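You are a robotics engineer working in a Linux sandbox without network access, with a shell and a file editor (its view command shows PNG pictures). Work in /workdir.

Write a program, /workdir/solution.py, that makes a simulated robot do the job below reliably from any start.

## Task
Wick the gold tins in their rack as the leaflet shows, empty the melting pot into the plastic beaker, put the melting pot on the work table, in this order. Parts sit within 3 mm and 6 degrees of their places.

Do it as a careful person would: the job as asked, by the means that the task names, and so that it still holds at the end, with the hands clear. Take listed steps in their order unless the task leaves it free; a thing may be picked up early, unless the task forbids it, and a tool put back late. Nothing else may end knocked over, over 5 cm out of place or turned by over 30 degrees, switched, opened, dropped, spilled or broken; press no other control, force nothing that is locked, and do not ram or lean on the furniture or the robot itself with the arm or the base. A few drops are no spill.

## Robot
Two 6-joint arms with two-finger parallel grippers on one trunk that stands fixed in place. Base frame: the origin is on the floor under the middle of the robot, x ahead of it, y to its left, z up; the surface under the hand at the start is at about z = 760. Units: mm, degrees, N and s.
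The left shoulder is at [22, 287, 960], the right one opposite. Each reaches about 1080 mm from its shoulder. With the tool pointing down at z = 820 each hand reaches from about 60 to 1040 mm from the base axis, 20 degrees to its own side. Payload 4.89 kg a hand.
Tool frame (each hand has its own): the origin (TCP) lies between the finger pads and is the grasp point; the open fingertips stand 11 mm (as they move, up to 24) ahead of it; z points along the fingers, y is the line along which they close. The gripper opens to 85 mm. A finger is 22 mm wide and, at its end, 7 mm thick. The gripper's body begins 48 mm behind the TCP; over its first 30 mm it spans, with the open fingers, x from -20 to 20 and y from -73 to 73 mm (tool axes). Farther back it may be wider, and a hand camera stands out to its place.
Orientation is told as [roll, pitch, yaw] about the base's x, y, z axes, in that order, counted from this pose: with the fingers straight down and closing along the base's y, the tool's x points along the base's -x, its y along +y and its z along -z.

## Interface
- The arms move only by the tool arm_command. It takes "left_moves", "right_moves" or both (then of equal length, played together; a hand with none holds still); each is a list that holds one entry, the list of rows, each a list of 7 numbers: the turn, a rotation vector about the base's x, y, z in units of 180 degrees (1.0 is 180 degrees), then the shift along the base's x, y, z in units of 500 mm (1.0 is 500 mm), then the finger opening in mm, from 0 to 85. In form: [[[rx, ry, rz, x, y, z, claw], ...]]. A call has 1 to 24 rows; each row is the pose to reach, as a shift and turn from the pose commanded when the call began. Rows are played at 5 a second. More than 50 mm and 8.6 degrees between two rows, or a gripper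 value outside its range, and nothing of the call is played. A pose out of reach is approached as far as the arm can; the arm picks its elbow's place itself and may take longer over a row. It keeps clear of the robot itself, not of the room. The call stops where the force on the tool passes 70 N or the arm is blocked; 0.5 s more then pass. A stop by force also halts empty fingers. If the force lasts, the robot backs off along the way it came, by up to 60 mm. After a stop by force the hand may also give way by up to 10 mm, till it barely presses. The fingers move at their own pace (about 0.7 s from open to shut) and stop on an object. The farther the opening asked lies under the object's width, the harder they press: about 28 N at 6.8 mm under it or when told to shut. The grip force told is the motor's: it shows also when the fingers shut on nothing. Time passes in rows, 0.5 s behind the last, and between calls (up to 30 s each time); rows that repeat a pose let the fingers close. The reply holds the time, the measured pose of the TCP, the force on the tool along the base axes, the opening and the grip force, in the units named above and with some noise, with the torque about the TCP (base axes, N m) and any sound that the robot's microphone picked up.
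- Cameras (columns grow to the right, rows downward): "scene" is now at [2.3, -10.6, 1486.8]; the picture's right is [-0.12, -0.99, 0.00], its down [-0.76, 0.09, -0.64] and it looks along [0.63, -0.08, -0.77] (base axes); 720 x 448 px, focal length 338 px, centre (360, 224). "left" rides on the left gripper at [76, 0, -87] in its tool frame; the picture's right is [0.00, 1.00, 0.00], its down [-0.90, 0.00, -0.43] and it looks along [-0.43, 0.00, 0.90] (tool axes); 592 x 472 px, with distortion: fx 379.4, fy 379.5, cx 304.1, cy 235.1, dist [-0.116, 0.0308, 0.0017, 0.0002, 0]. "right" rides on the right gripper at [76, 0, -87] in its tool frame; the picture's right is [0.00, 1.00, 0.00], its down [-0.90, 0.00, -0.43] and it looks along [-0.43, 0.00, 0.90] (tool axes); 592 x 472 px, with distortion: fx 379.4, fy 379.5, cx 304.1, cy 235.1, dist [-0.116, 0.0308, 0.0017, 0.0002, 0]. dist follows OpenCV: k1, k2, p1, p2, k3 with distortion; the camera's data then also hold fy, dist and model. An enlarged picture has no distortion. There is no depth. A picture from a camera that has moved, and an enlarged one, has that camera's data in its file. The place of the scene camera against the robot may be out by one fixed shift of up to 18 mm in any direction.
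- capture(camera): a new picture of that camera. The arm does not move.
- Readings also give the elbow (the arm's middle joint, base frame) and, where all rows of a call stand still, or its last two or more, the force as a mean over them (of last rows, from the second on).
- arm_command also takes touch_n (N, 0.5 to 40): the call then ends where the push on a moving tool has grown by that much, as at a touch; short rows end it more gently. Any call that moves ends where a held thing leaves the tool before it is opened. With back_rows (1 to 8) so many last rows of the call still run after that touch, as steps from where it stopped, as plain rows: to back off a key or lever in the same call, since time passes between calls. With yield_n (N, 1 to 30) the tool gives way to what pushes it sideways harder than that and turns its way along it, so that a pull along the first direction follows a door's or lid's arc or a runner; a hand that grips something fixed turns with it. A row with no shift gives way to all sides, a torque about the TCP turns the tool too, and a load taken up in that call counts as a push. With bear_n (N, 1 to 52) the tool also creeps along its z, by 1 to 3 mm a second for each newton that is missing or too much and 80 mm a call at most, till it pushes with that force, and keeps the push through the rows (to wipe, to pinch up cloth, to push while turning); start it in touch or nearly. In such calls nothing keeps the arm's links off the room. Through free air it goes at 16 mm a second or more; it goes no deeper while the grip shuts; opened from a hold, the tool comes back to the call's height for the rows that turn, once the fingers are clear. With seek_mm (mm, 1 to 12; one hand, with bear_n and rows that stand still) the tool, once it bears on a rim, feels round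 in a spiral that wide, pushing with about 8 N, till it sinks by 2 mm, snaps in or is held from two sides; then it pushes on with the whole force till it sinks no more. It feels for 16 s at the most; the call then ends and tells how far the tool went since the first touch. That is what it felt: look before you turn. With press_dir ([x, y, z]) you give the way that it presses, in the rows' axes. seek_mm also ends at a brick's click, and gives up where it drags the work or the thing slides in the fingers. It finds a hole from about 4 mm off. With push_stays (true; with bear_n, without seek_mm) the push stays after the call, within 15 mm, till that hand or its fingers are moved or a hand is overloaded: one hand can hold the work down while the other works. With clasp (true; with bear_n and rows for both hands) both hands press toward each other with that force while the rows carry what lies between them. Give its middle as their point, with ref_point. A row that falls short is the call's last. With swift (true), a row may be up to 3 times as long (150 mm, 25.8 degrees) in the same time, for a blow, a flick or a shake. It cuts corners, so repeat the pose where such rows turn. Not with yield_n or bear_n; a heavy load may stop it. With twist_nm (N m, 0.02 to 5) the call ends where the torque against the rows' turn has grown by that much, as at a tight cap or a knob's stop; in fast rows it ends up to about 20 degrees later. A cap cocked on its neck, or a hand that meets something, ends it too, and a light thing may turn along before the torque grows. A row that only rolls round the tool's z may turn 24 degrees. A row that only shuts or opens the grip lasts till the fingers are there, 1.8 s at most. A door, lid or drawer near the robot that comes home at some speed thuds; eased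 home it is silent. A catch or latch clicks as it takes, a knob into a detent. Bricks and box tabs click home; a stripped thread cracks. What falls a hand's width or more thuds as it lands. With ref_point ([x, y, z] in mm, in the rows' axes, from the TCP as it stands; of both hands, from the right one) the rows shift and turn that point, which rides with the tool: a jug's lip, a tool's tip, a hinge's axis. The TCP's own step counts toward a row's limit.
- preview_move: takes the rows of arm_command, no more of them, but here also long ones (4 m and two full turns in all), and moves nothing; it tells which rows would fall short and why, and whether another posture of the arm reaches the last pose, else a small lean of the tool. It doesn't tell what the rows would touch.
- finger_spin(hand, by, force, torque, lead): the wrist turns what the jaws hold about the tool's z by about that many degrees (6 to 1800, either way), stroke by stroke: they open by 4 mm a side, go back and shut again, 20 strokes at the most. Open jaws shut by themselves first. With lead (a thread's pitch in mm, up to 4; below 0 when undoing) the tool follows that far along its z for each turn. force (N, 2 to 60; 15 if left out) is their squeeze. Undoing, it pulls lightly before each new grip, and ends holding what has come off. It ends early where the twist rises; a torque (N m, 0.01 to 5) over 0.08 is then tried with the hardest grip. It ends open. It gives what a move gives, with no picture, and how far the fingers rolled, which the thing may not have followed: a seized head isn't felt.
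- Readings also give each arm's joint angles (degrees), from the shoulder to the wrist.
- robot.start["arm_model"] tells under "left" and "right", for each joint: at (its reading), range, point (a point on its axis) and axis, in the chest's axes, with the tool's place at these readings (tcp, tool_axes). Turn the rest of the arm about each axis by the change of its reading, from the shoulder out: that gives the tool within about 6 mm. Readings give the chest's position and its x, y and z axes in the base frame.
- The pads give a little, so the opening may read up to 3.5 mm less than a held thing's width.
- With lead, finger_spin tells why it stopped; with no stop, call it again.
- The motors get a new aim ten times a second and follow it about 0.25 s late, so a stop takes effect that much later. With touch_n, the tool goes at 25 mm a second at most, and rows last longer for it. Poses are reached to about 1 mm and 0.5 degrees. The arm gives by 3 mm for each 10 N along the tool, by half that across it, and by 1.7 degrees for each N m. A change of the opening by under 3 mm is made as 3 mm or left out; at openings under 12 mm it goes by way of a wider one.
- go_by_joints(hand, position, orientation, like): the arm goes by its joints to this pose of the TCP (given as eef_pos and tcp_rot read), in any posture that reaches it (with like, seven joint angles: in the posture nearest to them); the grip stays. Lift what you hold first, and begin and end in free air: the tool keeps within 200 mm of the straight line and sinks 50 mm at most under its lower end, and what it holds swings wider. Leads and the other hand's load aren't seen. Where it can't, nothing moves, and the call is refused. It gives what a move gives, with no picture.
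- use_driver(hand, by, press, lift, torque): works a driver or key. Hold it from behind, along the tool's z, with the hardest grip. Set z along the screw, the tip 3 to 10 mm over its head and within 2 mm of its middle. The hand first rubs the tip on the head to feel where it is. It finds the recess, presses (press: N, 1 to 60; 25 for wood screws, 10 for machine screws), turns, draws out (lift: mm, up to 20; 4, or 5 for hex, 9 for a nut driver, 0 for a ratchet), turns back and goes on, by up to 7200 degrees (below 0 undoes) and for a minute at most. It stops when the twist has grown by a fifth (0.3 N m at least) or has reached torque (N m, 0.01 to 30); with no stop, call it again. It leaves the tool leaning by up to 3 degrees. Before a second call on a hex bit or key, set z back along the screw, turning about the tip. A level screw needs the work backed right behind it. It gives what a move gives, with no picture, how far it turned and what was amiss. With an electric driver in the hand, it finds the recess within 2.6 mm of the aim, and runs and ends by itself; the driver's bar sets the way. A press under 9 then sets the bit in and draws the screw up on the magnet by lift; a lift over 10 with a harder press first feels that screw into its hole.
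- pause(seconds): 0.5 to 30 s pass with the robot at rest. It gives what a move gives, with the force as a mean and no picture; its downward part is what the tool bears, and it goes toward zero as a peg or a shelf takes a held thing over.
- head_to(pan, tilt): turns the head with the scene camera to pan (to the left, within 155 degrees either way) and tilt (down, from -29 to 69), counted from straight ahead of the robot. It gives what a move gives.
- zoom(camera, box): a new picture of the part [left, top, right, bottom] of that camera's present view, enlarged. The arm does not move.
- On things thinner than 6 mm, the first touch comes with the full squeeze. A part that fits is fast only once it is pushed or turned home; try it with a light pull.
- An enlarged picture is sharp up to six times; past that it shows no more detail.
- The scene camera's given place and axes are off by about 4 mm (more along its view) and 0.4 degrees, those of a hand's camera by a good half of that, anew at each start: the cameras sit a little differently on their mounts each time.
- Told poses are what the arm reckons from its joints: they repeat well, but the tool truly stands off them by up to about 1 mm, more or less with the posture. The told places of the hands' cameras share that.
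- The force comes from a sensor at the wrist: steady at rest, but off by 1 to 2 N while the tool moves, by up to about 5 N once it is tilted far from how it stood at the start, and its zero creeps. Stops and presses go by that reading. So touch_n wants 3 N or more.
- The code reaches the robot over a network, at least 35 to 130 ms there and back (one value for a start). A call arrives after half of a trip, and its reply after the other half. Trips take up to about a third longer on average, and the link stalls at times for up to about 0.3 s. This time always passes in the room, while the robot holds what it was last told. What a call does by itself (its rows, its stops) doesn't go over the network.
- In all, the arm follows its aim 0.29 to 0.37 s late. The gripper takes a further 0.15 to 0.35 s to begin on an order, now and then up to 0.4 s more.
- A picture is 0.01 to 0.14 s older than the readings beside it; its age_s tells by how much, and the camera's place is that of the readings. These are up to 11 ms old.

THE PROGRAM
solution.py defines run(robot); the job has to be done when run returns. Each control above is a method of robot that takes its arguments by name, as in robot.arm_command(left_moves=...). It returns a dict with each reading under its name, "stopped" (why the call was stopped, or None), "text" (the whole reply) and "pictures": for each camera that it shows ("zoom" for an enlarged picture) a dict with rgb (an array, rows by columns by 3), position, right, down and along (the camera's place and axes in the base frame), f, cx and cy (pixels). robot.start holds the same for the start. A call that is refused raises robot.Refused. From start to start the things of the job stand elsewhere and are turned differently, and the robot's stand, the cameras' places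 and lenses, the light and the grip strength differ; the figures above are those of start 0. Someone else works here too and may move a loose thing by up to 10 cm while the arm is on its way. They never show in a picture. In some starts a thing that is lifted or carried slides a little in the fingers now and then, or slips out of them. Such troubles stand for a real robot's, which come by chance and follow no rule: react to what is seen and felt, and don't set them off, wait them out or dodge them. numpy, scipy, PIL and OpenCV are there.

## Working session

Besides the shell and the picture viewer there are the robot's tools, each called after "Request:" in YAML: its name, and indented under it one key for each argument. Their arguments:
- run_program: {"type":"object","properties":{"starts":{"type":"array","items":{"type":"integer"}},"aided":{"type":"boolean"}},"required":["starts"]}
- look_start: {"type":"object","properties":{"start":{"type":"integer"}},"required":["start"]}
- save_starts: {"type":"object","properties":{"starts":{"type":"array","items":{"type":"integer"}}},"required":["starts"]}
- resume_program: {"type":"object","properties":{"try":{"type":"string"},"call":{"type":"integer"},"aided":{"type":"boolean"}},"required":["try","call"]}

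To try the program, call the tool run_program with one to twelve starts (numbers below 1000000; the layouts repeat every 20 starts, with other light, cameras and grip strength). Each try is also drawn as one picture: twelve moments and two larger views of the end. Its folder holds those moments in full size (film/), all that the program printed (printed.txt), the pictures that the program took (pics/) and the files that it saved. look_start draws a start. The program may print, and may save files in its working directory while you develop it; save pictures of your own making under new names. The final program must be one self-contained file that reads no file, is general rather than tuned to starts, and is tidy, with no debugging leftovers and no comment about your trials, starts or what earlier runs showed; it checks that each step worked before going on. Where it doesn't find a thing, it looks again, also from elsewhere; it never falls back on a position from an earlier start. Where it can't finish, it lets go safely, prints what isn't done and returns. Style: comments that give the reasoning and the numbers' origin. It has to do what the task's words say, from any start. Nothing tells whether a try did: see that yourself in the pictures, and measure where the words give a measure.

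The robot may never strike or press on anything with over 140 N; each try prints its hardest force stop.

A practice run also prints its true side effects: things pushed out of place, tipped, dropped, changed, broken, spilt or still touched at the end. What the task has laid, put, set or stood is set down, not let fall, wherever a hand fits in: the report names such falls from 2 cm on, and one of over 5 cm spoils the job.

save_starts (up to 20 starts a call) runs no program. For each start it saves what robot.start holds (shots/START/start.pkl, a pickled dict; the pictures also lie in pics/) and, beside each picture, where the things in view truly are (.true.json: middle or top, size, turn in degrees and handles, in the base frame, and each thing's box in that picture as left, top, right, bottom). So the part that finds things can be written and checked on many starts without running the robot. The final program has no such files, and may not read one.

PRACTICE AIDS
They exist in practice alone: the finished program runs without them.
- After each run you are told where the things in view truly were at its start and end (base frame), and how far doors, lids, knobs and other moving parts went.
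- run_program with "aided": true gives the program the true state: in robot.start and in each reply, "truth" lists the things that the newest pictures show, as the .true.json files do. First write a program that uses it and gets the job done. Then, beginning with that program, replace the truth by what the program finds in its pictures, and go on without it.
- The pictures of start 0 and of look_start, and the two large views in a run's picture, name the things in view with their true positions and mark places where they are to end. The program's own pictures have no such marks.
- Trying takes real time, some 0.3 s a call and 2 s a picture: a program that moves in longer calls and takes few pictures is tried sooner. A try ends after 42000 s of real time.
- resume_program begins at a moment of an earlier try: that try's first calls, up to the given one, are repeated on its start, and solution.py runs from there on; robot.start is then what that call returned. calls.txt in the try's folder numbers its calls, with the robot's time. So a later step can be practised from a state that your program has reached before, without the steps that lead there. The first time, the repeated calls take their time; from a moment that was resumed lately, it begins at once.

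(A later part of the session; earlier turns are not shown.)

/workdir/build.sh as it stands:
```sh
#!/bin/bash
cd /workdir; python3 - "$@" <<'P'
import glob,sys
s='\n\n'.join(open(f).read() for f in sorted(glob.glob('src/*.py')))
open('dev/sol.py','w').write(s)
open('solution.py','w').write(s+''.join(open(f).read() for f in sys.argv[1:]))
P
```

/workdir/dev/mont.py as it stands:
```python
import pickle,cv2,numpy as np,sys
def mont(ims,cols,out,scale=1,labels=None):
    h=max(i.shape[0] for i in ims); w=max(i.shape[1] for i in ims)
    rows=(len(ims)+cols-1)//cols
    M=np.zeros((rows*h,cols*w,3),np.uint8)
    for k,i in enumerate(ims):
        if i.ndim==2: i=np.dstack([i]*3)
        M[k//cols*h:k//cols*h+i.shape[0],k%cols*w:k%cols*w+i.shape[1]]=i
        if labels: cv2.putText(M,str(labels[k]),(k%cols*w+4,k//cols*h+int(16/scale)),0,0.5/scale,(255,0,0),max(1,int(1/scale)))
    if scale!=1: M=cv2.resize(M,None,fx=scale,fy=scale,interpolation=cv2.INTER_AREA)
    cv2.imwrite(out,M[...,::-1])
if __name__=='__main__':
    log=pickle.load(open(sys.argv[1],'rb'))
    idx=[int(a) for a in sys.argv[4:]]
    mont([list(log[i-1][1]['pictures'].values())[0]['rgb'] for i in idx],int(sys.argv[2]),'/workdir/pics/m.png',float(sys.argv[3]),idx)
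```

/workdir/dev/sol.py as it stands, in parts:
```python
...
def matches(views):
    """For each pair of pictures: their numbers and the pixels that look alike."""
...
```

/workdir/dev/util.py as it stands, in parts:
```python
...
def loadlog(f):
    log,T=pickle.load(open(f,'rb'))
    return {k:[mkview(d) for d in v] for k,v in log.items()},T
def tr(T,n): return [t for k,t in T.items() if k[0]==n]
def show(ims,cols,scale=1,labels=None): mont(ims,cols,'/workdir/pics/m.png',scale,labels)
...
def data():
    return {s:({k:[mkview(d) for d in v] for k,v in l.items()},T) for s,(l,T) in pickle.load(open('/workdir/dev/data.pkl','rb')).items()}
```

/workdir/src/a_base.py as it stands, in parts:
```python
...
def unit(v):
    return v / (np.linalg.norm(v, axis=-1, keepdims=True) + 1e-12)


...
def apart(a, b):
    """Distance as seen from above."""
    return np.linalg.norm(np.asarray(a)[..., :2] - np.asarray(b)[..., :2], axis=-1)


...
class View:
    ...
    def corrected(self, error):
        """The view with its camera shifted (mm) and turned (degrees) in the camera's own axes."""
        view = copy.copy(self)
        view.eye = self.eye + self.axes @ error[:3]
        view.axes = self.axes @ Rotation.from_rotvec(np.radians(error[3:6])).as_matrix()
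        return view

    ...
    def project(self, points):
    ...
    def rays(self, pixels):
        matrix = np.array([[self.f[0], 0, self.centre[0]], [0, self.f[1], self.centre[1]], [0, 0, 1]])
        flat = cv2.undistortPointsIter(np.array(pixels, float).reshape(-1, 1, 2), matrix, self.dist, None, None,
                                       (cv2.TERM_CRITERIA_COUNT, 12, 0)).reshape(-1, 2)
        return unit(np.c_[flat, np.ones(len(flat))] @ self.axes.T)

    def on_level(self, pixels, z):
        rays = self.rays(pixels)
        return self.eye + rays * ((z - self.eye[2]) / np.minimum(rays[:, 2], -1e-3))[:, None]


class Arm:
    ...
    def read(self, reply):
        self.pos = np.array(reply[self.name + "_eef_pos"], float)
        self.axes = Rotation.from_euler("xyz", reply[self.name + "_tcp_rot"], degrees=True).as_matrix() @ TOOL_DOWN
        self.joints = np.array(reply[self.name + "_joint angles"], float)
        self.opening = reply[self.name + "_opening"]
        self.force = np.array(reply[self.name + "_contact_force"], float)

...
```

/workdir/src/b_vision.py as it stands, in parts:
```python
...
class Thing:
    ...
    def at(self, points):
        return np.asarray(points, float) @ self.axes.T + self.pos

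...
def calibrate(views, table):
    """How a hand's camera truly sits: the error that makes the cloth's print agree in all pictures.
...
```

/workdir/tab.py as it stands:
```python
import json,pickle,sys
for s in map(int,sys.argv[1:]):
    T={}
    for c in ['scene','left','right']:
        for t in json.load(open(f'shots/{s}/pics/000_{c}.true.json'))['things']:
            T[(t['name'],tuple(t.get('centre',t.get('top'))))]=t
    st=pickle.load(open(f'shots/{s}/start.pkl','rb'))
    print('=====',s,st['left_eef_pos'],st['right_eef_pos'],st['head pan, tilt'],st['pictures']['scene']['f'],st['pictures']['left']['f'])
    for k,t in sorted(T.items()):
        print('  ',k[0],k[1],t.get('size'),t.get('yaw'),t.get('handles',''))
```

```bash
cd /workdir; cat src/b_vision.py; cat dev/util.py dev/cal.py dev/gather.py
```

```text
# ---------------------------------------------------------------- picture tools

def gripper_boxes(opening):
    """Boxes round the fingers and their links, as (low corner, high corner) in the tool's frame."""
    tip, gap = fingertip(opening), max(opening, 0) / 2
    boxes = [((-11, gap, tip - 38), (11, gap + 8, tip)),
             ((-12, gap + 2, tip - 62), (12, gap + 20, tip - 20)),
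             ((-20, max(gap - 12, 0), -78), (20, min(gap + 48, 73), tip - 52))]
    return [box for low, high in boxes
            for box in ((low, high), ((low[0], -high[1], low[2]), (high[0], -low[1], high[2])))]


def open_view(view):
    """1 where a picture shows the room, 0 at its border and where the hand's own fingers are."""
    if "open" not in view.cache:
        mask = np.zeros(view.rgb.shape[:2], np.uint8)
        mask[3:-3, 3:-3] = 1
        if view.tcp is not None:
            for low, high in gripper_boxes(view.opening):
                sides = [np.linspace(a - 1, b + 1, 4) for a, b in zip(low, high)]
                points = np.stack(np.meshgrid(*sides), -1).reshape(-1, 3) @ view.tool.T + view.tcp
                cv2.fillConvexPoly(mask, cv2.convexHull(view.project(points).astype(np.int32)), 0)
        view.cache["open"] = mask.astype(np.float32)
    return view.cache["open"]


def tones(view, blur):
    """Logarithms of the colours: their differences don't depend on the light's strength or cast."""
    blur = round(max(blur, 0.6), 1)
    if blur not in view.cache:
        view.cache[blur] = np.log(cv2.GaussianBlur(view.rgb.astype(np.float32), (0, 0), blur) + 20)
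    return view.cache[blur]


def hues(view):
    """Per pixel log(red / green) and log(green / blue), counted from the white of the cloth."""
    if "hues" not in view.cache:
        logs = np.log(cv2.GaussianBlur(view.rgb.astype(np.float32), (0, 0), 0.8) + 6)
        ratios = logs[..., :2] - logs[..., 1:]
        pale = (logs[..., 1] > np.percentile(logs[..., 1], 50)) & (np.abs(ratios).max(-1) < 0.22)
        view.cache["hues"] = ratios - (np.median(ratios[pale], 0) if pale.mean() > 0.05 else 0)
    return view.cache["hues"]


def sample(image, pixels):
    pixels = np.asarray(pixels, np.float32)
    flat = pixels.reshape(-1, pixels.shape[-2], 2)
    values = cv2.remap(image, flat[..., 0], flat[..., 1], cv2.INTER_LINEAR, borderMode=cv2.BORDER_REPLICATE)
    return values.reshape(pixels.shape[:-1] + image.shape[2:])


def pixels_per_mm(view, point):
    return view.f[0] / max(float(view.depth(point)), 40.0)


class Grid:
    """A level raster over the table: rows go with x, columns with y."""

    def __init__(self, middle, half, cell):
        self.middle, self.cell = np.array(middle[:2], float), cell
        counts = np.ceil(np.broadcast_to(half, 2) / cell)
        self.xy = np.stack(np.meshgrid(*[m + cell * np.arange(-n, n + 1) for m, n in zip(self.middle, counts)],
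                                       indexing="ij"), -1)

    def pixels(self, view, z):
        return view.project(np.dstack([self.xy, np.full(self.xy.shape[:2], z)]))

    def stamp(self, points, weights):
        """A kernel that sums a map over these points, which are given from a thing's middle."""
        half = int(np.abs(points).max() / self.cell) + 2
        kernel = np.zeros((2 * half + 1, 2 * half + 1), np.float32)
        np.add.at(kernel, tuple(np.round(points / self.cell + half).astype(int).T), weights)
        return kernel

    def peaks(self, score, gap, count):
        """The best places as (score, row and column), at least gap mm apart."""
        score, found = score.copy(), []
        for _ in range(count):
            at = np.unravel_index(np.argmax(score), score.shape)
            found.append((float(score[at]), at))
            score[apart(self.xy, self.xy[at]) < gap] = -np.inf
        return found


def summed(image, kernel):
    return cv2.filter2D(image, -1, kernel, borderType=cv2.BORDER_CONSTANT)


def edge_map(view, grid, z, faint):
    """Edges as seen from above at height z: (cos, sin) of twice their direction, and what is in view.

    Twice the direction makes light-to-dark and dark-to-light alike. All edges much stronger
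    than faint count the same, so the cloth's bold print averages out along an outline.
    """
    pixels = grid.pixels(view, z)
    image = sample(tones(view, 0.45 * grid.cell * pixels_per_mm(view, np.r_[grid.middle, z])), pixels)
    seen = (sample(open_view(view), pixels) > 0.99).astype(np.float32)
    dx, dy = (cv2.Sobel(image, cv2.CV_32F, *order, scale=1 / 8) for order in ((0, 1), (1, 0)))
    xx, yy, xy = (cv2.GaussianBlur((a * b).mean(-1), (0, 0), 0.7) for a, b in ((dx, dx), (dy, dy), (dx, dy)))
    weight = seen / (xx + yy + faint ** 2)
    return (xx - yy) * weight, 2 * xy * weight, seen


# An outline is an array of rows (x, y, z, three of its direction, half width). A half width
# of 0 is a plain edge; otherwise it is a wire or a thin wall with an edge on either side.

def ring(x, y, z, radius, count, half_width=0.0):
    a = (np.arange(count) + 0.5) * 2 * np.pi / count
    return np.c_[x + radius * np.cos(a), y + radius * np.sin(a), 0 * a + z, -np.sin(a), np.cos(a), 0 * a, 0 * a + half_width]


def stroke(start, end, count, half_width=0.0):
    start, end = np.array(start, float), np.array(end, float)
    points = start + np.outer((np.arange(count) + 0.5) / count, end - start)
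    return np.c_[points, np.tile(unit(end - start), (count, 1)), np.full(count, half_width)]


def oblong(x, y, z, spacing):
    corners = [np.array(c, float) for c in ((x, y, z), (-x, y, z), (-x, -y, z), (x, -y, z))]
    return np.vstack([stroke(a, b, int(np.linalg.norm(b - a) / spacing) + 2)
                      for a, b in zip(corners, corners[1:] + corners[:1])])


class Thing:
    """Where a thing is: the middle of its foot, and its axes."""

    def __init__(self, pos, axes=None, support=0.0):
        self.pos = np.array(pos, float)
        self.axes = np.eye(3) if axes is None else axes
        self.support = support  # the share of its outline that the pictures bear out

    @property
    def yaw(self):
        return heading(self.axes[:, 0])

    @property
    def tilt(self):
        return float(np.degrees(np.arccos(np.clip(self.axes[2, 2], -1, 1))))

    def at(self, points):
        return np.asarray(points, float) @ self.axes.T + self.pos

    def seen_from(self, pos, axes):
        return Thing((self.pos - pos) @ axes, axes.T @ self.axes, self.support)

    def carried_by(self, pos, axes):
        return Thing(pos + axes @ self.pos, axes @ self.axes, self.support)


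def outline_scores(views, grid, outline, foot, yaws=(0,), faint=0.012):
    """For each yaw, a map of how well a level outline fits the edges with the thing's foot at that height."""
    levels = [(outline[outline[:, 2] == z], [edge_map(view, grid, foot + z, faint) for view in views])
              for z in np.unique(outline[:, 2])]
    levels = [(part, np.sum(maps, 0)) for part, maps in levels]
    scores = []
    for yaw in yaws:
        total = seen = 0
        for part, (cos, sin, visible) in levels:
            points = (part[:, :3] @ spin(yaw).T)[:, :2]
            twice = 2 * (np.arctan2(part[:, 4], part[:, 3]) + np.radians(yaw + 90))
            total = total + summed(cos, grid.stamp(points, np.cos(twice))) + summed(sin, grid.stamp(points, np.sin(twice)))
            seen = seen + summed(visible, grid.stamp(points, np.ones(len(part))))
        scores.append(total / np.maximum(seen, 0.7 * len(outline) * len(views)))
    return np.array(scores)


def edges_near(view, points, directions, half_widths, reach, faint):
    """Looks across an outline, up to reach mm to either side, for the edge that runs along it.

    Returns the pixel found for each point, the direction across, and whether it was in view and found.
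    """
    scale = pixels_per_mm(view, points.mean(0))
    pixels = view.project(points)
    along = unit(view.project(points + 0.1 * directions) - pixels)
    across = along[:, ::-1] * [1, -1]
    image = tones(view, min(0.15 * scale, 1.5))
    span = max(reach * scale, 2.0)
    offsets = np.linspace(-span, span, 2 * int(min(span * 2, 40)) + 1)
    half = max(1.0, 0.2 * scale)
    length = max(1.5, 0.7 * scale)

    def contrast(shift):
        middle = pixels[:, None] + across[:, None] * (offsets + shift[:, None])[..., None]
        change = sum(sample(image, middle + (k * length * along + half * across)[:, None])
                     - sample(image, middle + (k * length * along - half * across)[:, None]) for k in (-1, 0, 1)) / 3
        return np.sqrt((change ** 2).mean(-1))

    widths = half_widths * view.f[0] / np.maximum(view.depth(points), 40)
    strength = np.sqrt(contrast(-widths) * contrast(widths)) if widths.any() else contrast(widths)
    liking = np.sqrt(strength) * (1 - 0.4 * (offsets / span) ** 2)  # of two edges, rather the nearer
    liking[:, 1:-1] *= (strength[:, 1:-1] >= strength[:, :-2]) & (strength[:, 1:-1] >= strength[:, 2:])
    best = liking[:, 1:-1].argmax(1) + 1
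    before, peak, after = (strength[np.arange(len(best)), best + k] for k in (-1, 0, 1))
    offset = offsets[best] + np.clip((before - after) / (2 * (before - 2 * peak + after) - 1e-9), -1, 1) * (offsets[1] - offsets[0])
    visible = sample(open_view(view), pixels[None])[0] > 0.99
    found = visible & (peak > faint) & (peak >= before) & (peak >= after)
    return pixels + across * offset[:, None], across, visible, found


def fit(outline, guess, views, leeway, reaches=(3, 1.5, 0.8), faint=0.03):
    """Moves a thing until its outline lies on the pictures' edges.

    leeway says how far the guess may be out: mm along x, y, z and degrees about them; 0 holds
    that value. outline is an array, or a function of the camera's place in the thing's frame.
    """
    leeway = np.array(leeway, float)
    free = leeway > 0

    def moved(values):
        change = np.zeros(6)
        change[free] = values
        return Thing(guess.pos + change[:3], Rotation.from_rotvec(np.radians(change[3:])).as_matrix() @ guess.axes)

    values = np.zeros(free.sum())
    for reach in reaches:
        thing, marks, in_view = moved(values), [], 0
        for view in views:
            rows = outline((view.eye - thing.pos) @ thing.axes) if callable(outline) else outline
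            edge, across, visible, found = edges_near(view, thing.at(rows[:, :3]), rows[:, 3:6] @ thing.axes.T,
                                                      rows[:, 6], reach, faint)
            in_view += max(visible.sum(), 0.25 * len(rows))
            scale = pixels_per_mm(view, thing.pos)
            marks.append((view, rows[found, :3], edge[found], across[found] / (0.6 + 0.1 * scale)))

        def misses(values):
            thing = moved(values)
            return np.concatenate([((view.project(thing.at(points)) - edge) * across).sum(1)
                                   for view, points, edge, across in marks] + [values / leeway[free]])

        result = least_squares(misses, values, loss="cauchy", f_scale=max(0.7, reach / 2), max_nfev=12)
        values = result.x
    thing = moved(values)
    thing.support = float((np.abs(result.fun[:-len(values)]) < 1.3).sum() / in_view)
    return thing


# ---------------------------------------------------------------- matched points

def features(view):
    if "features" not in view.cache:
        points, marks = cv2.SIFT_create(2500, contrastThreshold=0.025).detectAndCompute(
            cv2.cvtColor(view.rgb, cv2.COLOR_RGB2GRAY), open_view(view).astype(np.uint8))
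        # OpenCV's SIFT tells its places a quarter of a pixel too far right and down.
        view.cache["features"] = np.array([p.pt for p in points]).reshape(-1, 2) - 0.25, marks
    return view.cache["features"]


def matches(views):
    """For each pair of pictures: their numbers and the pixels that look alike."""
    pairs = []
    for i, j in itertools.combinations(range(len(views)), 2):
        (first, marks_first), (second, marks_second) = features(views[i]), features(views[j])
        if min(len(first), len(second)) > 10:
            alike = cv2.BFMatcher(crossCheck=True).match(marks_first, marks_second)
            pairs.append((i, j, first[[m.queryIdx for m in alike]], second[[m.trainIdx for m in alike]]))
    return pairs


def crossings(views):
    """The points in space where the rays of matched pixels meet."""
    points = [np.zeros((0, 3))]
    for i, j, first, second in matches(views):
        a, b, between = views[i].rays(first), views[j].rays(second), views[j].eye - views[i].eye
        normal = np.cross(a, b)
        square = (normal ** 2).sum(1) + 1e-12
        s, t = (np.cross(between, b) * normal).sum(1) / square, (np.cross(between, a) * normal).sum(1) / square
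        good = (np.abs(normal @ between) < 0.004 * s * np.sqrt(square)) & (square > 0.01) & (np.minimum(s, t) > 100)
        points.append(views[i].eye + (a * s[:, None])[good])
    return np.vstack(points)


def calibrate(views, table):
    """How a hand's camera truly sits: the error that makes the cloth's print agree in all pictures.

    Returns that error and the table's height as this arm reckons it.
    """
    pairs = []
    for i, j, first, second in matches(views):
        near = apart(views[i].on_level(first, table), views[j].on_level(second, table)) < 9
        if near.sum() >= 8:
            pairs.append((i, j, first[near][:120], second[near][:120]))
    if sum(len(pair[2]) for pair in pairs) < 100:
        return None
    told_spread = np.array([2.5, 2.5, 2.5, 0.25, 0.25, 0.25, 1.5])

    def misses(values):
        fixed = [view.corrected(values) for view in views]
        gaps = [(fixed[i].on_level(first, table + values[6]) - fixed[j].on_level(second, table + values[6]))[:, :2].ravel()
                for i, j, first, second in pairs]
        return np.concatenate(gaps + [np.tile(0.3 * values / told_spread, 12)])

    values = np.zeros(7)
    for scale in (1.5, 0.4):
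        values = least_squares(misses, values, loss="cauchy", f_scale=scale, x_scale=told_spread, max_nfev=15).x
    return values[:6], table + values[6]
import pickle,glob,numpy as np,cv2,sol
from sol import *
from mont import mont
np.set_printoptions(precision=2,suppress=True,linewidth=170)
def mkview(d):
    v=View.__new__(View); v.__dict__.update(d); v.cache={}; return v
def loadlog(f):
    log,T=pickle.load(open(f,'rb'))
    return {k:[mkview(d) for d in v] for k,v in log.items()},T
def tr(T,n): return [t for k,t in T.items() if k[0]==n]
def show(ims,cols,scale=1,labels=None): mont(ims,cols,'/workdir/pics/m.png',scale,labels)
def dots(v,P,im=None,col=(255,0,255),r=12):
    im=v.rgb.copy() if im is None else im
    for u in v.project(np.reshape(P,(-1,3))): cv2.circle(im,tuple(np.clip(u*16,-1e5,1e5).round().astype(int).tolist()),r,col,-1,cv2.LINE_AA,4)
    return im
def data():
    return {s:({k:[mkview(d) for d in v] for k,v in l.items()},T) for s,(l,T) in pickle.load(open('/workdir/dev/data.pkl','rb')).items()}
from util import *
import time
D={}
for f in sorted(glob.glob('../runs/01[01]_start*/log.pkl')):
    s=int(f.split('start')[1].split('/')[0]); l,T=loadlog(f); t=time.time()
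    er,zr=calibrate(l['leaf']+l['board'],760); el,zl=calibrate(l['tins']+l['back'],760)
    er2,zr2=calibrate(l['board'],760); el2,zl2=calibrate(l['tins']+l['free'],760)
    print(s,er,round(zr,1),er2,round(zr2,1),'\n  ',el,round(zl,1),el2,round(zl2,1),round(time.time()-t,1))
    for k in l:
        if k!='scene': l[k]=[v.corrected(er if k in('leaf','board','wick','rackR') else el) for v in l[k]]
    D[s]=({k:[{a:b for a,b in v.__dict__.items() if a not in('cache','_tones')} for v in vs] for k,vs in l.items()},T)
pickle.dump(D,open('data.pkl','wb'))

def run(robot):
    import pickle
    L,R=Arm(robot,'left'),Arm(robot,'right')
    T={}
    def tr(reply):
        for t in reply.get('truth',[]): T[(t['name'],tuple(t.get('centre',t.get('top'))))]=t
    cap,zo=robot.capture,robot.zoom
    class P:
        def __getattr__(s,n):
            f=getattr(robot,n)
            if n not in('capture','zoom'): return f
            def g(**k):
                r=f(**k); tr(r); return r
            return g
    L.robot=R.robot=P()
    tr(robot.start)
    get=lambda n:[np.array(k[1]) for k in T if k[0]==n]
    log={}
    def see(A,tag,target,d,yaw,slant,zoom=None):
        s=A.move(*A.camera_at(target,d,yaw,slant))
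        if s: print(tag,s)
        log.setdefault(tag,[]).append(A.look() if zoom is None else A.look(target,zoom))
    log['scene']=[View(robot.start['pictures']['scene'])]
    bars=np.mean(get('wick bar'),0); board=bars+[-30,0,0]; rack=get('wicking rack')[0]; tins=np.mean(get('gold tealight tin'),0)
    L.move([420,480,1180],(0,0,0))
    leaf=board+[60,-230,130]
    see(R,'leaf',leaf,400,-50,45); see(R,'leaf',leaf+[60,0,0],400,-75,40); see(R,'leaf',leaf+[-50,0,0],400,-30,30)
    see(R,'board',board,330,0,25); see(R,'board',board,330,-45,42); see(R,'board',board,330,-90,42); see(R,'board',board,330,-130,35)
    for w in get('tabbed wick')[:4]:
        R.move([*R.pos[:2],max(R.pos[2],960)])
        see(R,'wick',w,230,-70,35,45)
    R.move([*R.pos[:2],980])
    see(R,'rackR',rack,260,60,25,110)
    R.move([450,-400,1180],(0,0,0))
    see(L,'tins',tins,330,0,25); see(L,'tins',tins,330,-70,35); see(L,'tins',tins,330,80,15)
    see(L,'rackL',rack,260,-90,25,110)
    mid=tins+[230,20,60]
    L.move([*L.pos[:2],1050])
    see(L,'back',mid,400,0,25); see(L,'back',mid,380,-40,40); see(L,'back',mid,380,40,40); see(L,'back',mid+[0,100,0],400,0,15)
    b=get('plastic beaker')[0]+[0,0,45]
    see(L,'beaker',b,280,0,15,70); see(L,'beaker',b,280,-40,35,70); see(L,'beaker',b,280,40,35,70)
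    free=rack+[150,-100,-30]
    see(L,'free',free,380,-40,25); see(L,'free',free,380,-10,42)
    for v in log.values():
        for i,a in enumerate(v): v[i]=a.__dict__
    pickle.dump((log,T),open('log.pkl','wb'))
    print({k[0]:k[1] for k in T if 'leaflet' in k[0]},len(get('tabbed wick')))
```

View /workdir/start0/pics/000_scene.png

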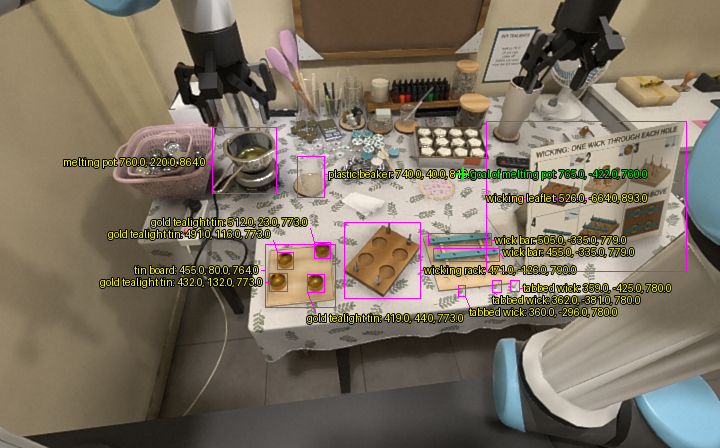

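```bash
cd /workdir; python3 tab.py 0 2; cat dev/mont.py; cat dev/ba.py | head -60
```

```text
===== 0 [542.7, 140.2, 1144.5] [557.6, -435.8, 1165.2] [-6.8, 50.4] 337.7 379.4
   gold tealight tin (419.0, 44.0, 773.0) [38.0, 38.0, 19.0] -90.0 
   gold tealight tin (432.0, 132.0, 773.0) [38.0, 38.0, 19.0] -157.0 
   gold tealight tin (491.0, 116.0, 773.0) [38.0, 38.0, 19.0] -90.0 
   gold tealight tin (512.0, 23.0, 773.0) [38.0, 38.0, 19.0] -125.0 
   melting pot (760.0, 220.0, 864.0) [124.0, 289.0, 65.0] -110.0 [[680.0, 249.0, 891.0]]
   plastic beaker (740.0, 40.0, 816.0) [73.0, 71.0, 91.0] 63.0 
   tabbed wick (359.0, -425.0, 780.0) [15.0, 15.0, 40.0] -7.0 
   tabbed wick (360.0, -296.0, 780.0) [15.0, 15.0, 40.0] 105.0 
   tabbed wick (362.0, -381.0, 780.0) [15.0, 15.0, 40.0] 40.0 
   tabbed wick (540.0, -317.0, 780.0) [15.0, 15.0, 40.0] -88.0 
   tin board (455.0, 80.0, 764.0) [160.0, 160.0, 8.0] -90.0 
   wick bar (455.0, -335.0, 779.0) [164.0, 16.0, 8.0] -90.0 
   wick bar (505.0, -335.0, 779.0) [164.0, 16.0, 8.0] -90.0 
   wicking leaflet (526.0, -664.0, 893.0) [420.0, 193.0, 265.0] -81.0 
   wicking rack (471.0, -126.0, 790.0) [172.0, 116.0, 61.0] 137.0 
   work table (765.0, -422.0, 760.0) [1225.0, 870.0] -90.0 
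===== 2 [546.2, 126.3, 1158.0] [473.0, -392.1, 1183.4] [-1.0, 48.4] 269.3 379.4
   gold tealight tin (400.0, 41.0, 773.0) [38.0, 38.0, 19.0] -93.0 
   gold tealight tin (403.0, 113.0, 773.0) [38.0, 38.0, 19.0] -93.0 
   gold tealight tin (482.0, 117.0, 773.0) [38.0, 38.0, 19.0] -7.0 
   gold tealight tin (484.0, 30.0, 773.0) [38.0, 38.0, 19.0] -35.0 
   melting pot (793.0, 225.0, 864.0) [124.0, 289.0, 65.0] -103.0 [[710.0, 244.0, 891.0]]
   plastic beaker (602.0, 47.0, 805.0) [73.0, 71.0, 91.0] -24.0 
   tabbed wick (360.0, -401.0, 780.0) [15.0, 15.0, 40.0] -155.0 
   tabbed wick (361.0, -346.0, 780.0) [15.0, 15.0, 40.0] 150.0 
   tabbed wick (541.0, -419.0, 780.0) [15.0, 15.0, 40.0] -138.0 
   tabbed wick (541.0, -310.0, 780.0) [15.0, 15.0, 40.0] 57.0 
   tin board (437.0, 75.0, 764.0) [160.0, 160.0, 8.0] -93.0 
   wick bar (455.0, -335.0, 779.0) [164.0, 16.0, 8.0] -90.0 
   wick bar (505.0, -335.0, 779.0) [164.0, 16.0, 8.0] -90.0 
   wick board (450.0, -335.0, 767.0) [180.0, 160.0, 15.0] -90.0 
   wicking rack (457.0, -124.0, 790.0) [172.0, 116.0, 61.0] -77.0 
   work table (765.0, -423.0, 760.0) [1225.0, 870.0] -90.0 
import pickle,cv2,numpy as np,sys
def mont(ims,cols,out,scale=1,labels=None):
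    h=max(i.shape[0] for i in ims); w=max(i.shape[1] for i in ims)
    rows=(len(ims)+cols-1)//cols
    M=np.zeros((rows*h,cols*w,3),np.uint8)
    for k,i in enumerate(ims):
        if i.ndim==2: i=np.dstack([i]*3)
        M[k//cols*h:k//cols*h+i.shape[0],k%cols*w:k%cols*w+i.shape[1]]=i
        if labels: cv2.putText(M,str(labels[k]),(k%cols*w+4,k//cols*h+int(16/scale)),0,0.5/scale,(255,0,0),max(1,int(1/scale)))
    if scale!=1: M=cv2.resize(M,None,fx=scale,fy=scale,interpolation=cv2.INTER_AREA)
    cv2.imwrite(out,M[...,::-1])
if __name__=='__main__':
    log=pickle.load(open(sys.argv[1],'rb'))
    idx=[int(a) for a in sys.argv[4:]]
    mont([list(log[i-1][1]['pictures'].values())[0]['rgb'] for i in idx],int(sys.argv[2]),'/workdir/pics/m.png',float(sys.argv[3]),idx)
import pickle,cv2,numpy as np,sys
from scipy.spatial.transform import Rotation as Rot
from scipy.optimize import least_squares
class Cam:
    def __init__(s,p):
        s.rgb=p['rgb']; s.c=np.array(p['position'],float)
        R=np.array([p['right'],p['down'],p['along']],float).T
        u,_,vt=np.linalg.svd(R); s.R=u@vt
        s.K=np.array([[p['f'],0,p['cx']-.5],[0,p.get('fy',p['f']),p['cy']-.5],[0,0,1.]]); s.d=np.array(p.get('dist',np.zeros(5)),float)
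    def fixed(s,x):
        import copy; o=copy.copy(s); o.c=s.c+s.R@x[:3]; o.R=s.R@Rot.from_rotvec(np.radians(x[3:6])).as_matrix(); return o
    def proj(s,P):
        q=(np.asarray(P,float)-s.c)@s.R; x=q[...,0]/q[...,2]; y=q[...,1]/q[...,2]
        k1,k2,p1,p2,k3=s.d; r=x*x+y*y; g=1+r*(k1+r*(k2+r*k3))
        x,y=x*g+2*p1*x*y+p2*(r+2*x*x),y*g+p1*(r+2*y*y)+2*p2*x*y
        return np.stack([x*s.K[0,0]+s.K[0,2],y*s.K[1,1]+s.K[1,2]],-1)
    def norm(s,uv):
        return np.c_[cv2.undistortPointsIter(np.array(uv,float).reshape(-1,1,2),s.K,s.d,None,None,(3,30,1e-9)).reshape(-1,2),np.ones(len(np.reshape(uv,(-1,2))))]
    def hit(s,uv,z):
        d=s.norm(uv)@s.R.T; return s.c+d*((z-s.c[2])/d[:,2])[:,None]
    def top(s,z,x0,x1,y0,y1,res):
        xs=np.arange(x1,x0,-res); ys=np.arange(y1,y0,-res)
        P=np.stack([*np.meshgrid(xs,ys,indexing='ij'),np.full((len(xs),len(ys)),z)],-1)
        uv=s.proj(P).astype(np.float32)
        return cv2.remap(s.rgb,uv[...,0],uv[...,1],cv2.INTER_LINEAR)
def load(f):
    log=pickle.load(open(f,'rb'))
    return {i+1:Cam(list(l[1]['pictures'].values())[0]) for i,l in enumerate(log)},log
def matches(cams,ids):
    sift=cv2.SIFT_create(); F={}
    for i in ids:
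        k,d=sift.detectAndCompute(cv2.cvtColor(cams[i].rgb,cv2.COLOR_RGB2GRAY),None)
        uv=np.array([a.pt for a in k]); F[i]=(uv,d,cams[i].hit(uv,760))
    M=[]
    for a in ids:
        for b in ids:
            if a<b:
                m=cv2.BFMatcher(crossCheck=True).match(F[a][1],F[b][1])
                ia=np.array([x.queryIdx for x in m]); ib=np.array([x.trainIdx for x in m])
                ok=np.linalg.norm(F[a][2][ia]-F[b][2][ib],axis=1)<7
                if ok.sum()>8: M.append((a,b,F[a][0][ia[ok]],F[b][0][ib[ok]]))
    return M
def calib(cams,ids):
    M=matches(cams,ids)
    def res(x):
        C={i:cams[i].fixed(x) for i in ids}
        return [(C[a].hit(ua,x[6])-C[b].hit(ub,x[6]))[:,:2] for a,b,ua,ub in M]
    s=least_squares(lambda x:np.concatenate(res(x)).ravel(),np.r_[np.zeros(6),760],loss='cauchy',f_scale=.3)
    print(s.x.round(2))
    for m,r in zip(M,res(s.x)):
        if len(r)>25: print(m[0],m[1],len(r),np.median(r,0).round(2),np.median(np.abs(r-np.median(r,0)),0).round(2),end=' | ')
    print()
    return s.x
if __name__=='__main__':
    cams,log=load('/workdir/runs/006_start0/log.pkl')
    xr=calib(cams,[1,3,5,7,9,11,13,15,17,19,21])
    xl=calib(cams,[26,28,30,32,34,36,38,40,42,44,46,48])
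    pickle.dump((xr,xl),open('/workdir/dev/cal0.pkl','wb'))
    for i in [1,2,6]: print(cams[i].K.ravel(),cams[i].rgb.shape)
    for i in [1,3,5,7,9,26,28]:
```

```bash
cd /workdir; cat > dev/cal2.py <<'E'
from util import *
import time
def tamed(m,s): return np.sign(m)*s*np.sqrt(np.log1p((m/s)**2))
def calib(views,table,mode,pv=0.3):
    pairs=[]
    for i,j,a,b in matches(views):
        near=apart(views[i].on_level(a,table),views[j].on_level(b,table))<9
        if near.sum()>=8:
            k=np.flatnonzero(near); k=k[::max(1,len(k)//100)]
            pairs.append((i,j,views[i].rays(a[k])@views[i].axes,views[j].rays(b[k])@views[j].axes))
    n=len(views)
    spread=np.r_[[2.5]*3,[.25]*3,1.5,np.tile([pv]*3+[pv/10]*3,n)]
    def misses(x,s):
        v=x*spread
        F=[w.corrected(v[:6]+v[7+6*k:13+6*k]) for k,w in enumerate(views)]
        out=[]
        for i,j,a,b in pairs:
            A,B=a@F[i].axes.T,b@F[j].axes.T
            if mode=='plane':
                P=F[i].eye+A*((table+v[6]-F[i].eye[2])/A[:,2])[:,None]
                out.append(((unit(P-F[j].eye)-B)@F[j].axes[:,:2]).ravel()*380)
            else:
                nrm=unit(np.cross(A,F[j].eye-F[i].eye)); out.append((nrm*B).sum(1)*380)
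        return np.r_[tamed(np.concatenate(out),s)/0.5,x]
    x=np.zeros(len(spread))
    for s in (2,.5): x=least_squares(misses,x,args=(s,),max_nfev=12).x
    return (x*spread)[:7],sum(len(p[2]) for p in pairs)
def eff(v,e):
    w=v.corrected(e); P=v.tcp+np.outer([25,130],v.tool[:,2]); out=[]
    for p in P:
        r=w.rays(v.project(p[None]))[0]; q=w.eye+r*((p-w.eye)@v.tool[:,2])/(r@v.tool[:,2]); out+=list(((q-p)@v.tool)[:2])
    return np.array(out)
if __name__=='__main__':
  for f in sorted(glob.glob('../runs/01[01]_start*/log.pkl'))[:5]:
    s=int(f.split('start')[1].split('/')[0]); l,T=loadlog(f)
    for mode in('plane','epi'):
      for tags in(('leaf','board'),('board',),('tins','back'),('tins','free')):
        vs=sum((l[t] for t in tags),[]); t=time.time(); e,n=calib(vs,760,mode)
        print(s,mode,'%-12s'%'+'.join(tags),e,eff(vs[0],e),n,round(time.time()-t,1))
E
cd dev; python3 cal2.py
```

```text
22 plane leaf+board   [ 2.05 -0.87 -2.71 -0.03 -0.01  0.38  0.53] [0.46 1.87 1.09 2.16] 2018 2.2
22 plane board        [ 1.38 -0.91 -0.03 -0.02  0.1   0.24  0.44] [1.04 1.53 0.89 1.89] 665 0.4
22 plane tins+back    [ 1.85  1.12 -1.42 -0.02  0.17  0.13 -1.31] [-1.65  2.21 -1.1   2.59] 2573 2.3
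22 plane tins+free    [ 1.8   1.16 -1.55 -0.02  0.18  0.12 -1.3 ] [-1.72  2.18 -1.13  2.58] 861 0.9
22 epi leaf+board   [ 2.03 -0.92 -2.92 -0.06 -0.01  0.39 -0.  ] [0.4  1.85 1.04 2.15] 2018 1.8
22 epi board        [ 1.42 -0.9   0.03 -0.05  0.1   0.22 -0.  ] [0.94 1.57 0.74 1.9 ] 665 0.4
22 epi tins+back    [ 1.86  0.95 -1.19 -0.03  0.16  0.1   0.  ] [-1.43  2.19 -1.    2.54] 2573 1.7
22 epi tins+free    [ 1.78  0.76 -0.84 -0.03  0.17  0.1   0.  ] [-1.15  2.15 -0.84  2.51] 861 0.7
26 plane leaf+board   [ 0.25  1.63 -0.39 -0.05 -0.08  0.11 -0.09] [-2.15  0.02 -1.87 -0.02] 1852 1.7
26 plane board        [ 0.16  1.57  0.05 -0.05 -0.05  0.08  0.01] [-2.02  0.02 -1.89 -0.  ] 677 0.3
26 plane tins+back    [-3.29 -0.75 -2.79 -0.21 -0.32 -0.08 -0.78] [-0.27 -3.99  0.18 -4.59] 2050 2.2
26 plane tins+free    [-3.39 -0.87 -2.46 -0.2  -0.31 -0.14 -1.3 ] [-0.01 -4.04  0.33 -4.68] 644 0.8
26 epi leaf+board   [ 0.37  1.43 -0.38 -0.06 -0.1   0.1  -0.  ] [-1.95  0.1  -1.73  0.02] 1852 1.2
26 epi board        [ 0.25  1.47  0.03 -0.07 -0.07  0.03 -0.  ] [-1.94  0.08 -1.83 -0.01] 677 0.3
26 epi tins+back    [-3.58 -0.64 -2.52 -0.18 -0.27 -0.08 -0.  ] [-0.23 -4.17  0.2  -4.7 ] 2050 1.7
26 epi tins+free    [-3.67 -1.12 -1.72 -0.19 -0.27 -0.14 -0.  ] [ 0.47 -4.24  0.56 -4.81] 644 0.7
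24 plane leaf+board   [-1.44  0.82 -0.87  0.06 -0.14 -0.12 -0.86] [-0.96 -1.73 -0.51 -2.06] 1824 1.7
24 plane board        [-1.15  0.65  0.19  0.02 -0.17 -0.06 -0.7 ] [-0.7  -1.54 -0.63 -1.87] 644 0.3
24 plane tins+back    [ 1.12  0.64 -0.85  0.23 -0.19 -0.02 -1.32] [-0.27  0.69  0.39  0.38] 2433 2.0
24 plane tins+free    [ 1.15  0.6  -0.85  0.22 -0.18 -0.06 -1.34] [-0.25  0.75  0.39  0.41] 826 0.7
24 epi leaf+board   [-1.81  0.56 -0.6   0.07 -0.08 -0.11  0.  ] [-0.57 -1.96 -0.21 -2.18] 1824 1.4
24 epi board        [-1.36  0.43  0.05  0.06 -0.14  0.04  0.  ] [-0.34 -1.71 -0.21 -1.92] 644 0.3
24 epi tins+back    [ 1.13  0.38 -0.85  0.19 -0.19 -0.02 -0.  ] [-0.05  0.7   0.52  0.37] 2433 1.7
24 epi tins+free    [ 1.    0.27 -0.22  0.21 -0.16 -0.05 -0.  ] [0.23 0.64 0.63 0.34] 826 0.6
25 plane leaf+board   [ 0.6  -1.02  1.05  0.07  0.16 -0.11  0.33] [1.61 1.02 1.26 1.19] 2153 2.0
25 plane board        [ 0.71 -1.05 -0.02  0.08  0.16 -0.09  0.18] [1.48 1.11 1.45 1.29] 708 0.4
25 plane tins+back    [ 1.03 -1.07  0.47  0.01 -0.07 -0.4  -1.24] [1.4  1.   1.13 0.56] 2676 2.3
25 plane tins+free    [ 1.23 -0.84  0.28  0.01 -0.09 -0.38 -0.7 ] [1.07 1.14 0.88 0.69] 809 0.9
25 epi leaf+board   [ 0.43 -1.11  0.83  0.04  0.21 -0.08 -0.  ] [1.59 0.94 1.24 1.22] 2153 1.7
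25 epi board        [ 0.72 -1.23  0.03  0.04  0.16 -0.04 -0.  ] [1.57 1.11 1.44 1.34] 708 0.4
25 epi tins+back    [ 1.   -1.24  0.63 -0.01 -0.08 -0.35  0.  ] [1.56 0.93 1.19 0.53] 2676 1.8
25 epi tins+free    [ 1.1  -1.08  0.46 -0.02 -0.08 -0.33 -0.  ] [1.33 1.02 1.02 0.63] 809 0.7
27 plane leaf+board   [ 1.71 -0.07 -0.83  0.09 -0.02  0.25  0.09] [0.2  1.58 0.56 1.75] 2097 2.1
27 plane board        [ 1.35 -0.23 -0.01  0.09  0.04  0.19  0.04] [0.52 1.38 0.61 1.6 ] 789 0.4
27 plane tins+back    [ 2.68  1.58  1.24  0.3  -0.25 -0.02 -0.15] [-0.81  2.1  -0.53  1.67] 2556 2.2
27 plane tins+free    [ 3.28  1.56  0.07  0.32 -0.33  0.05 -0.1 ] [-0.94  2.49 -0.3   1.98] 685 0.8
27 epi leaf+board   [ 1.79 -0.47 -0.91  0.04 -0.03  0.24 -0.  ] [0.5  1.64 0.76 1.79] 2097 1.8
27 epi board        [ 1.56 -0.68  0.    0.02  0.    0.16 -0.  ] [0.88 1.51 0.81 1.63] 789 0.4
27 epi tins+back    [ 2.55  1.53  0.96  0.28 -0.21  0.06  0.  ] [-0.85  2.03 -0.52  1.73] 2556 1.6
27 epi tins+free    [ 2.86  1.41 -0.15  0.29 -0.26  0.08 -0.  ] [-0.88  2.24 -0.23  1.87] 685 0.6
```

```bash
cd /workdir; python3 - <<'E'
import re
s=open('src/b_vision.py').read()
i=s.index('def calibrate(')
s=s[:i]+'''def calibrate(views, table):
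    """How a hand's camera truly sits: the error that makes the cloth's print agree in all pictures.

    Returns that error and the table's height as this arm reckons it, or None with too few matches.
    """
    pairs = []
    for i, j, first, second in matches(views):
        near = np.flatnonzero(apart(views[i].on_level(first, table), views[j].on_level(second, table)) < 9)
        if len(near) >= 8:
            near = near[::max(1, len(near) // 60)]
            pairs.append((i, j, views[i].rays(first[near]) @ views[i].axes, views[j].rays(second[near]) @ views[j].axes))
    if sum(len(pair[2]) for pair in pairs) < 100:
        return None
    # The mount's told spread, the table's, and for each picture the arm's own small error.
    spread = np.r_[[2.5] * 3, [0.25] * 3, 1.5, np.tile([0.3] * 3 + [0.03] * 3, len(views))]

    def misses(values, scale):
        errors = values * spread
        fixed = [view.corrected(errors[:6] + errors[7 + 6 * k:13 + 6 * k]) for k, view in enumerate(views)]
        gaps = []
        for i, j, first, second in pairs:
            rays = first @ fixed[i].axes.T
            points = fixed[i].eye + rays * ((table + errors[6] - fixed[i].eye[2]) / rays[:, 2:])
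            gaps.append((unit(points - fixed[j].eye) @ fixed[j].axes - second)[:, :2].ravel() * fixed[j].f[0])
        return np.r_[2 * tamed(np.concatenate(gaps), scale), values]

    values = np.zeros(len(spread))
    for scale in (2.0, 0.5):
        values = least_squares(misses, values, args=(scale,), max_nfev=12).x
    errors = values * spread
    return errors[:6], table + errors[6]
'''
s=s.replace('''def edges_near(''','''def tamed(misses, scale):
    """Misses far beyond the scale count little more than those near it."""
    return np.sign(misses) * scale * np.sqrt(np.log1p((misses / scale) ** 2))


def edges_near(''')
s=s.replace('''            return np.concatenate([((view.project(thing.at(points)) - edge) * across).sum(1)
                                   for view, points, edge, across in marks] + [values / leeway[free]])

        result = least_squares(misses, values, loss="cauchy", f_scale=max(0.7, reach / 2), max_nfev=12)
''','''            gaps = [((view.project(thing.at(points)) - edge) * across).sum(1) for view, points, edge, across in marks]
            return np.r_[tamed(np.concatenate(gaps), max(0.7, reach / 2)), values / leeway[free]]

        result = least_squares(misses, values, max_nfev=12)
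''').replace('''[:-len(values)]) < 1.3)''','''[:-len(values)]) < tamed(1.3, max(0.7, reach / 2)))''')
open('src/b_vision.py','w').write(s)
E
cat > dev/cal.py <<'E'
from util import *
import time
D={}
for f in sorted(glob.glob('../runs/01[01]_start*/log.pkl')):
    s=int(f.split('start')[1].split('/')[0]); l,T=loadlog(f); t=time.time()
    er,zr=calibrate(l['leaf']+l['board'],760); el,zl=calibrate(l['tins']+l['back'],760)
    print(s,er,round(zr,1),el,round(zl,1),round(time.time()-t,1))
    for k in l:
        if k!='scene': l[k]=[v.corrected(er if k in('leaf','board','wick','rackR') else el) for v in l[k]]
    D[s]=({k:[{a:b for a,b in v.__dict__.items() if a not in('cache','_tones')} for v in vs] for k,vs in l.items()},T)
pickle.dump(D,open('data.pkl','wb'))
E
./build.sh dev/gather.py; cd dev; python3 cal.py; python3 - <<'E'
from util import *
D=data()
show([v.rgb for s in (22,27,35) for v in D[s][0]['leaf']],3,0.8)
for s in D: print(s,[ (t['centre'],t['size'],t.get('turn')) for t in tr(D[s][1],'wicking leaflet')])
E
```

```text
22 [ 2.05 -0.81 -2.61 -0.02 -0.02  0.38] 760.5 [ 1.86  1.15 -1.42 -0.02  0.17  0.13] 758.7 3.8
26 [ 0.24  1.63 -0.44 -0.05 -0.08  0.11] 760.0 [-3.35 -0.81 -2.75 -0.21 -0.31 -0.08] 759.1 3.5
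24 [-1.44  0.84 -1.    0.06 -0.14 -0.12] 759.2 [ 1.18  0.65 -0.89  0.23 -0.19 -0.02] 758.7 4.0
25 [ 0.69 -1.07  1.1   0.07  0.15 -0.11] 760.3 [ 1.09 -1.01  0.43  0.01 -0.08 -0.39] 758.9 4.1
27 [ 1.7  -0.11 -0.75  0.09 -0.02  0.25] 760.0 [ 2.77  1.51  1.23  0.3  -0.26 -0.01] 759.8 4.1
29 [-0.02 -0.5  -1.75 -0.19  0.12 -0.  ] 759.8 [ 1.97 -0.57 -0.23  0.09 -0.38  0.12] 759.8 3.7
32 [ 1.02 -0.2   0.46 -0.1  -0.03  0.12] 760.0 [ 1.46 -0.02  0.49  0.18  0.26 -0.33] 759.0 4.3
33 [-0.24  0.12  1.91  0.03 -0.08  0.15] 760.3 [-0.28 -0.07 -0.63 -0.1  -0.03 -0.05] 759.3 3.8
35 [1.   2.93 1.62 0.08 0.05 0.1 ] 760.7 [-1.28  3.53  0.03  0.2   0.11  0.26] 758.6 3.9
37 [-0.47  2.26 -0.67  0.22  0.16 -0.29] 760.1 [-0.47  1.27 -1.8   0.12  0.02 -0.13] 759.0 3.8
22 [([551.0, -673.0, 893.0], [420.0, 193.0, 265.0], None)]
26 [([480.0, -678.0, 893.0], [420.0, 193.0, 265.0], None)]
24 [([573.0, -568.0, 893.0], [420.0, 193.0, 265.0], None)]
25 [([523.0, -532.0, 893.0], [420.0, 193.0, 265.0], None)]
27 [([584.0, -506.0, 893.0], [420.0, 193.0, 265.0], None)]
29 [([625.0, -678.0, 893.0], [420.0, 193.0, 265.0], None)]
32 [([416.0, -556.0, 893.0], [420.0, 193.0, 265.0], None)]
33 [([616.0, -664.0, 893.0], [420.0, 193.0, 265.0], None)]
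35 [([514.0, -573.0, 893.0], [420.0, 193.0, 265.0], None)]
37 [([620.0, -461.0, 893.0], [420.0, 193.0, 265.0], None)]
```

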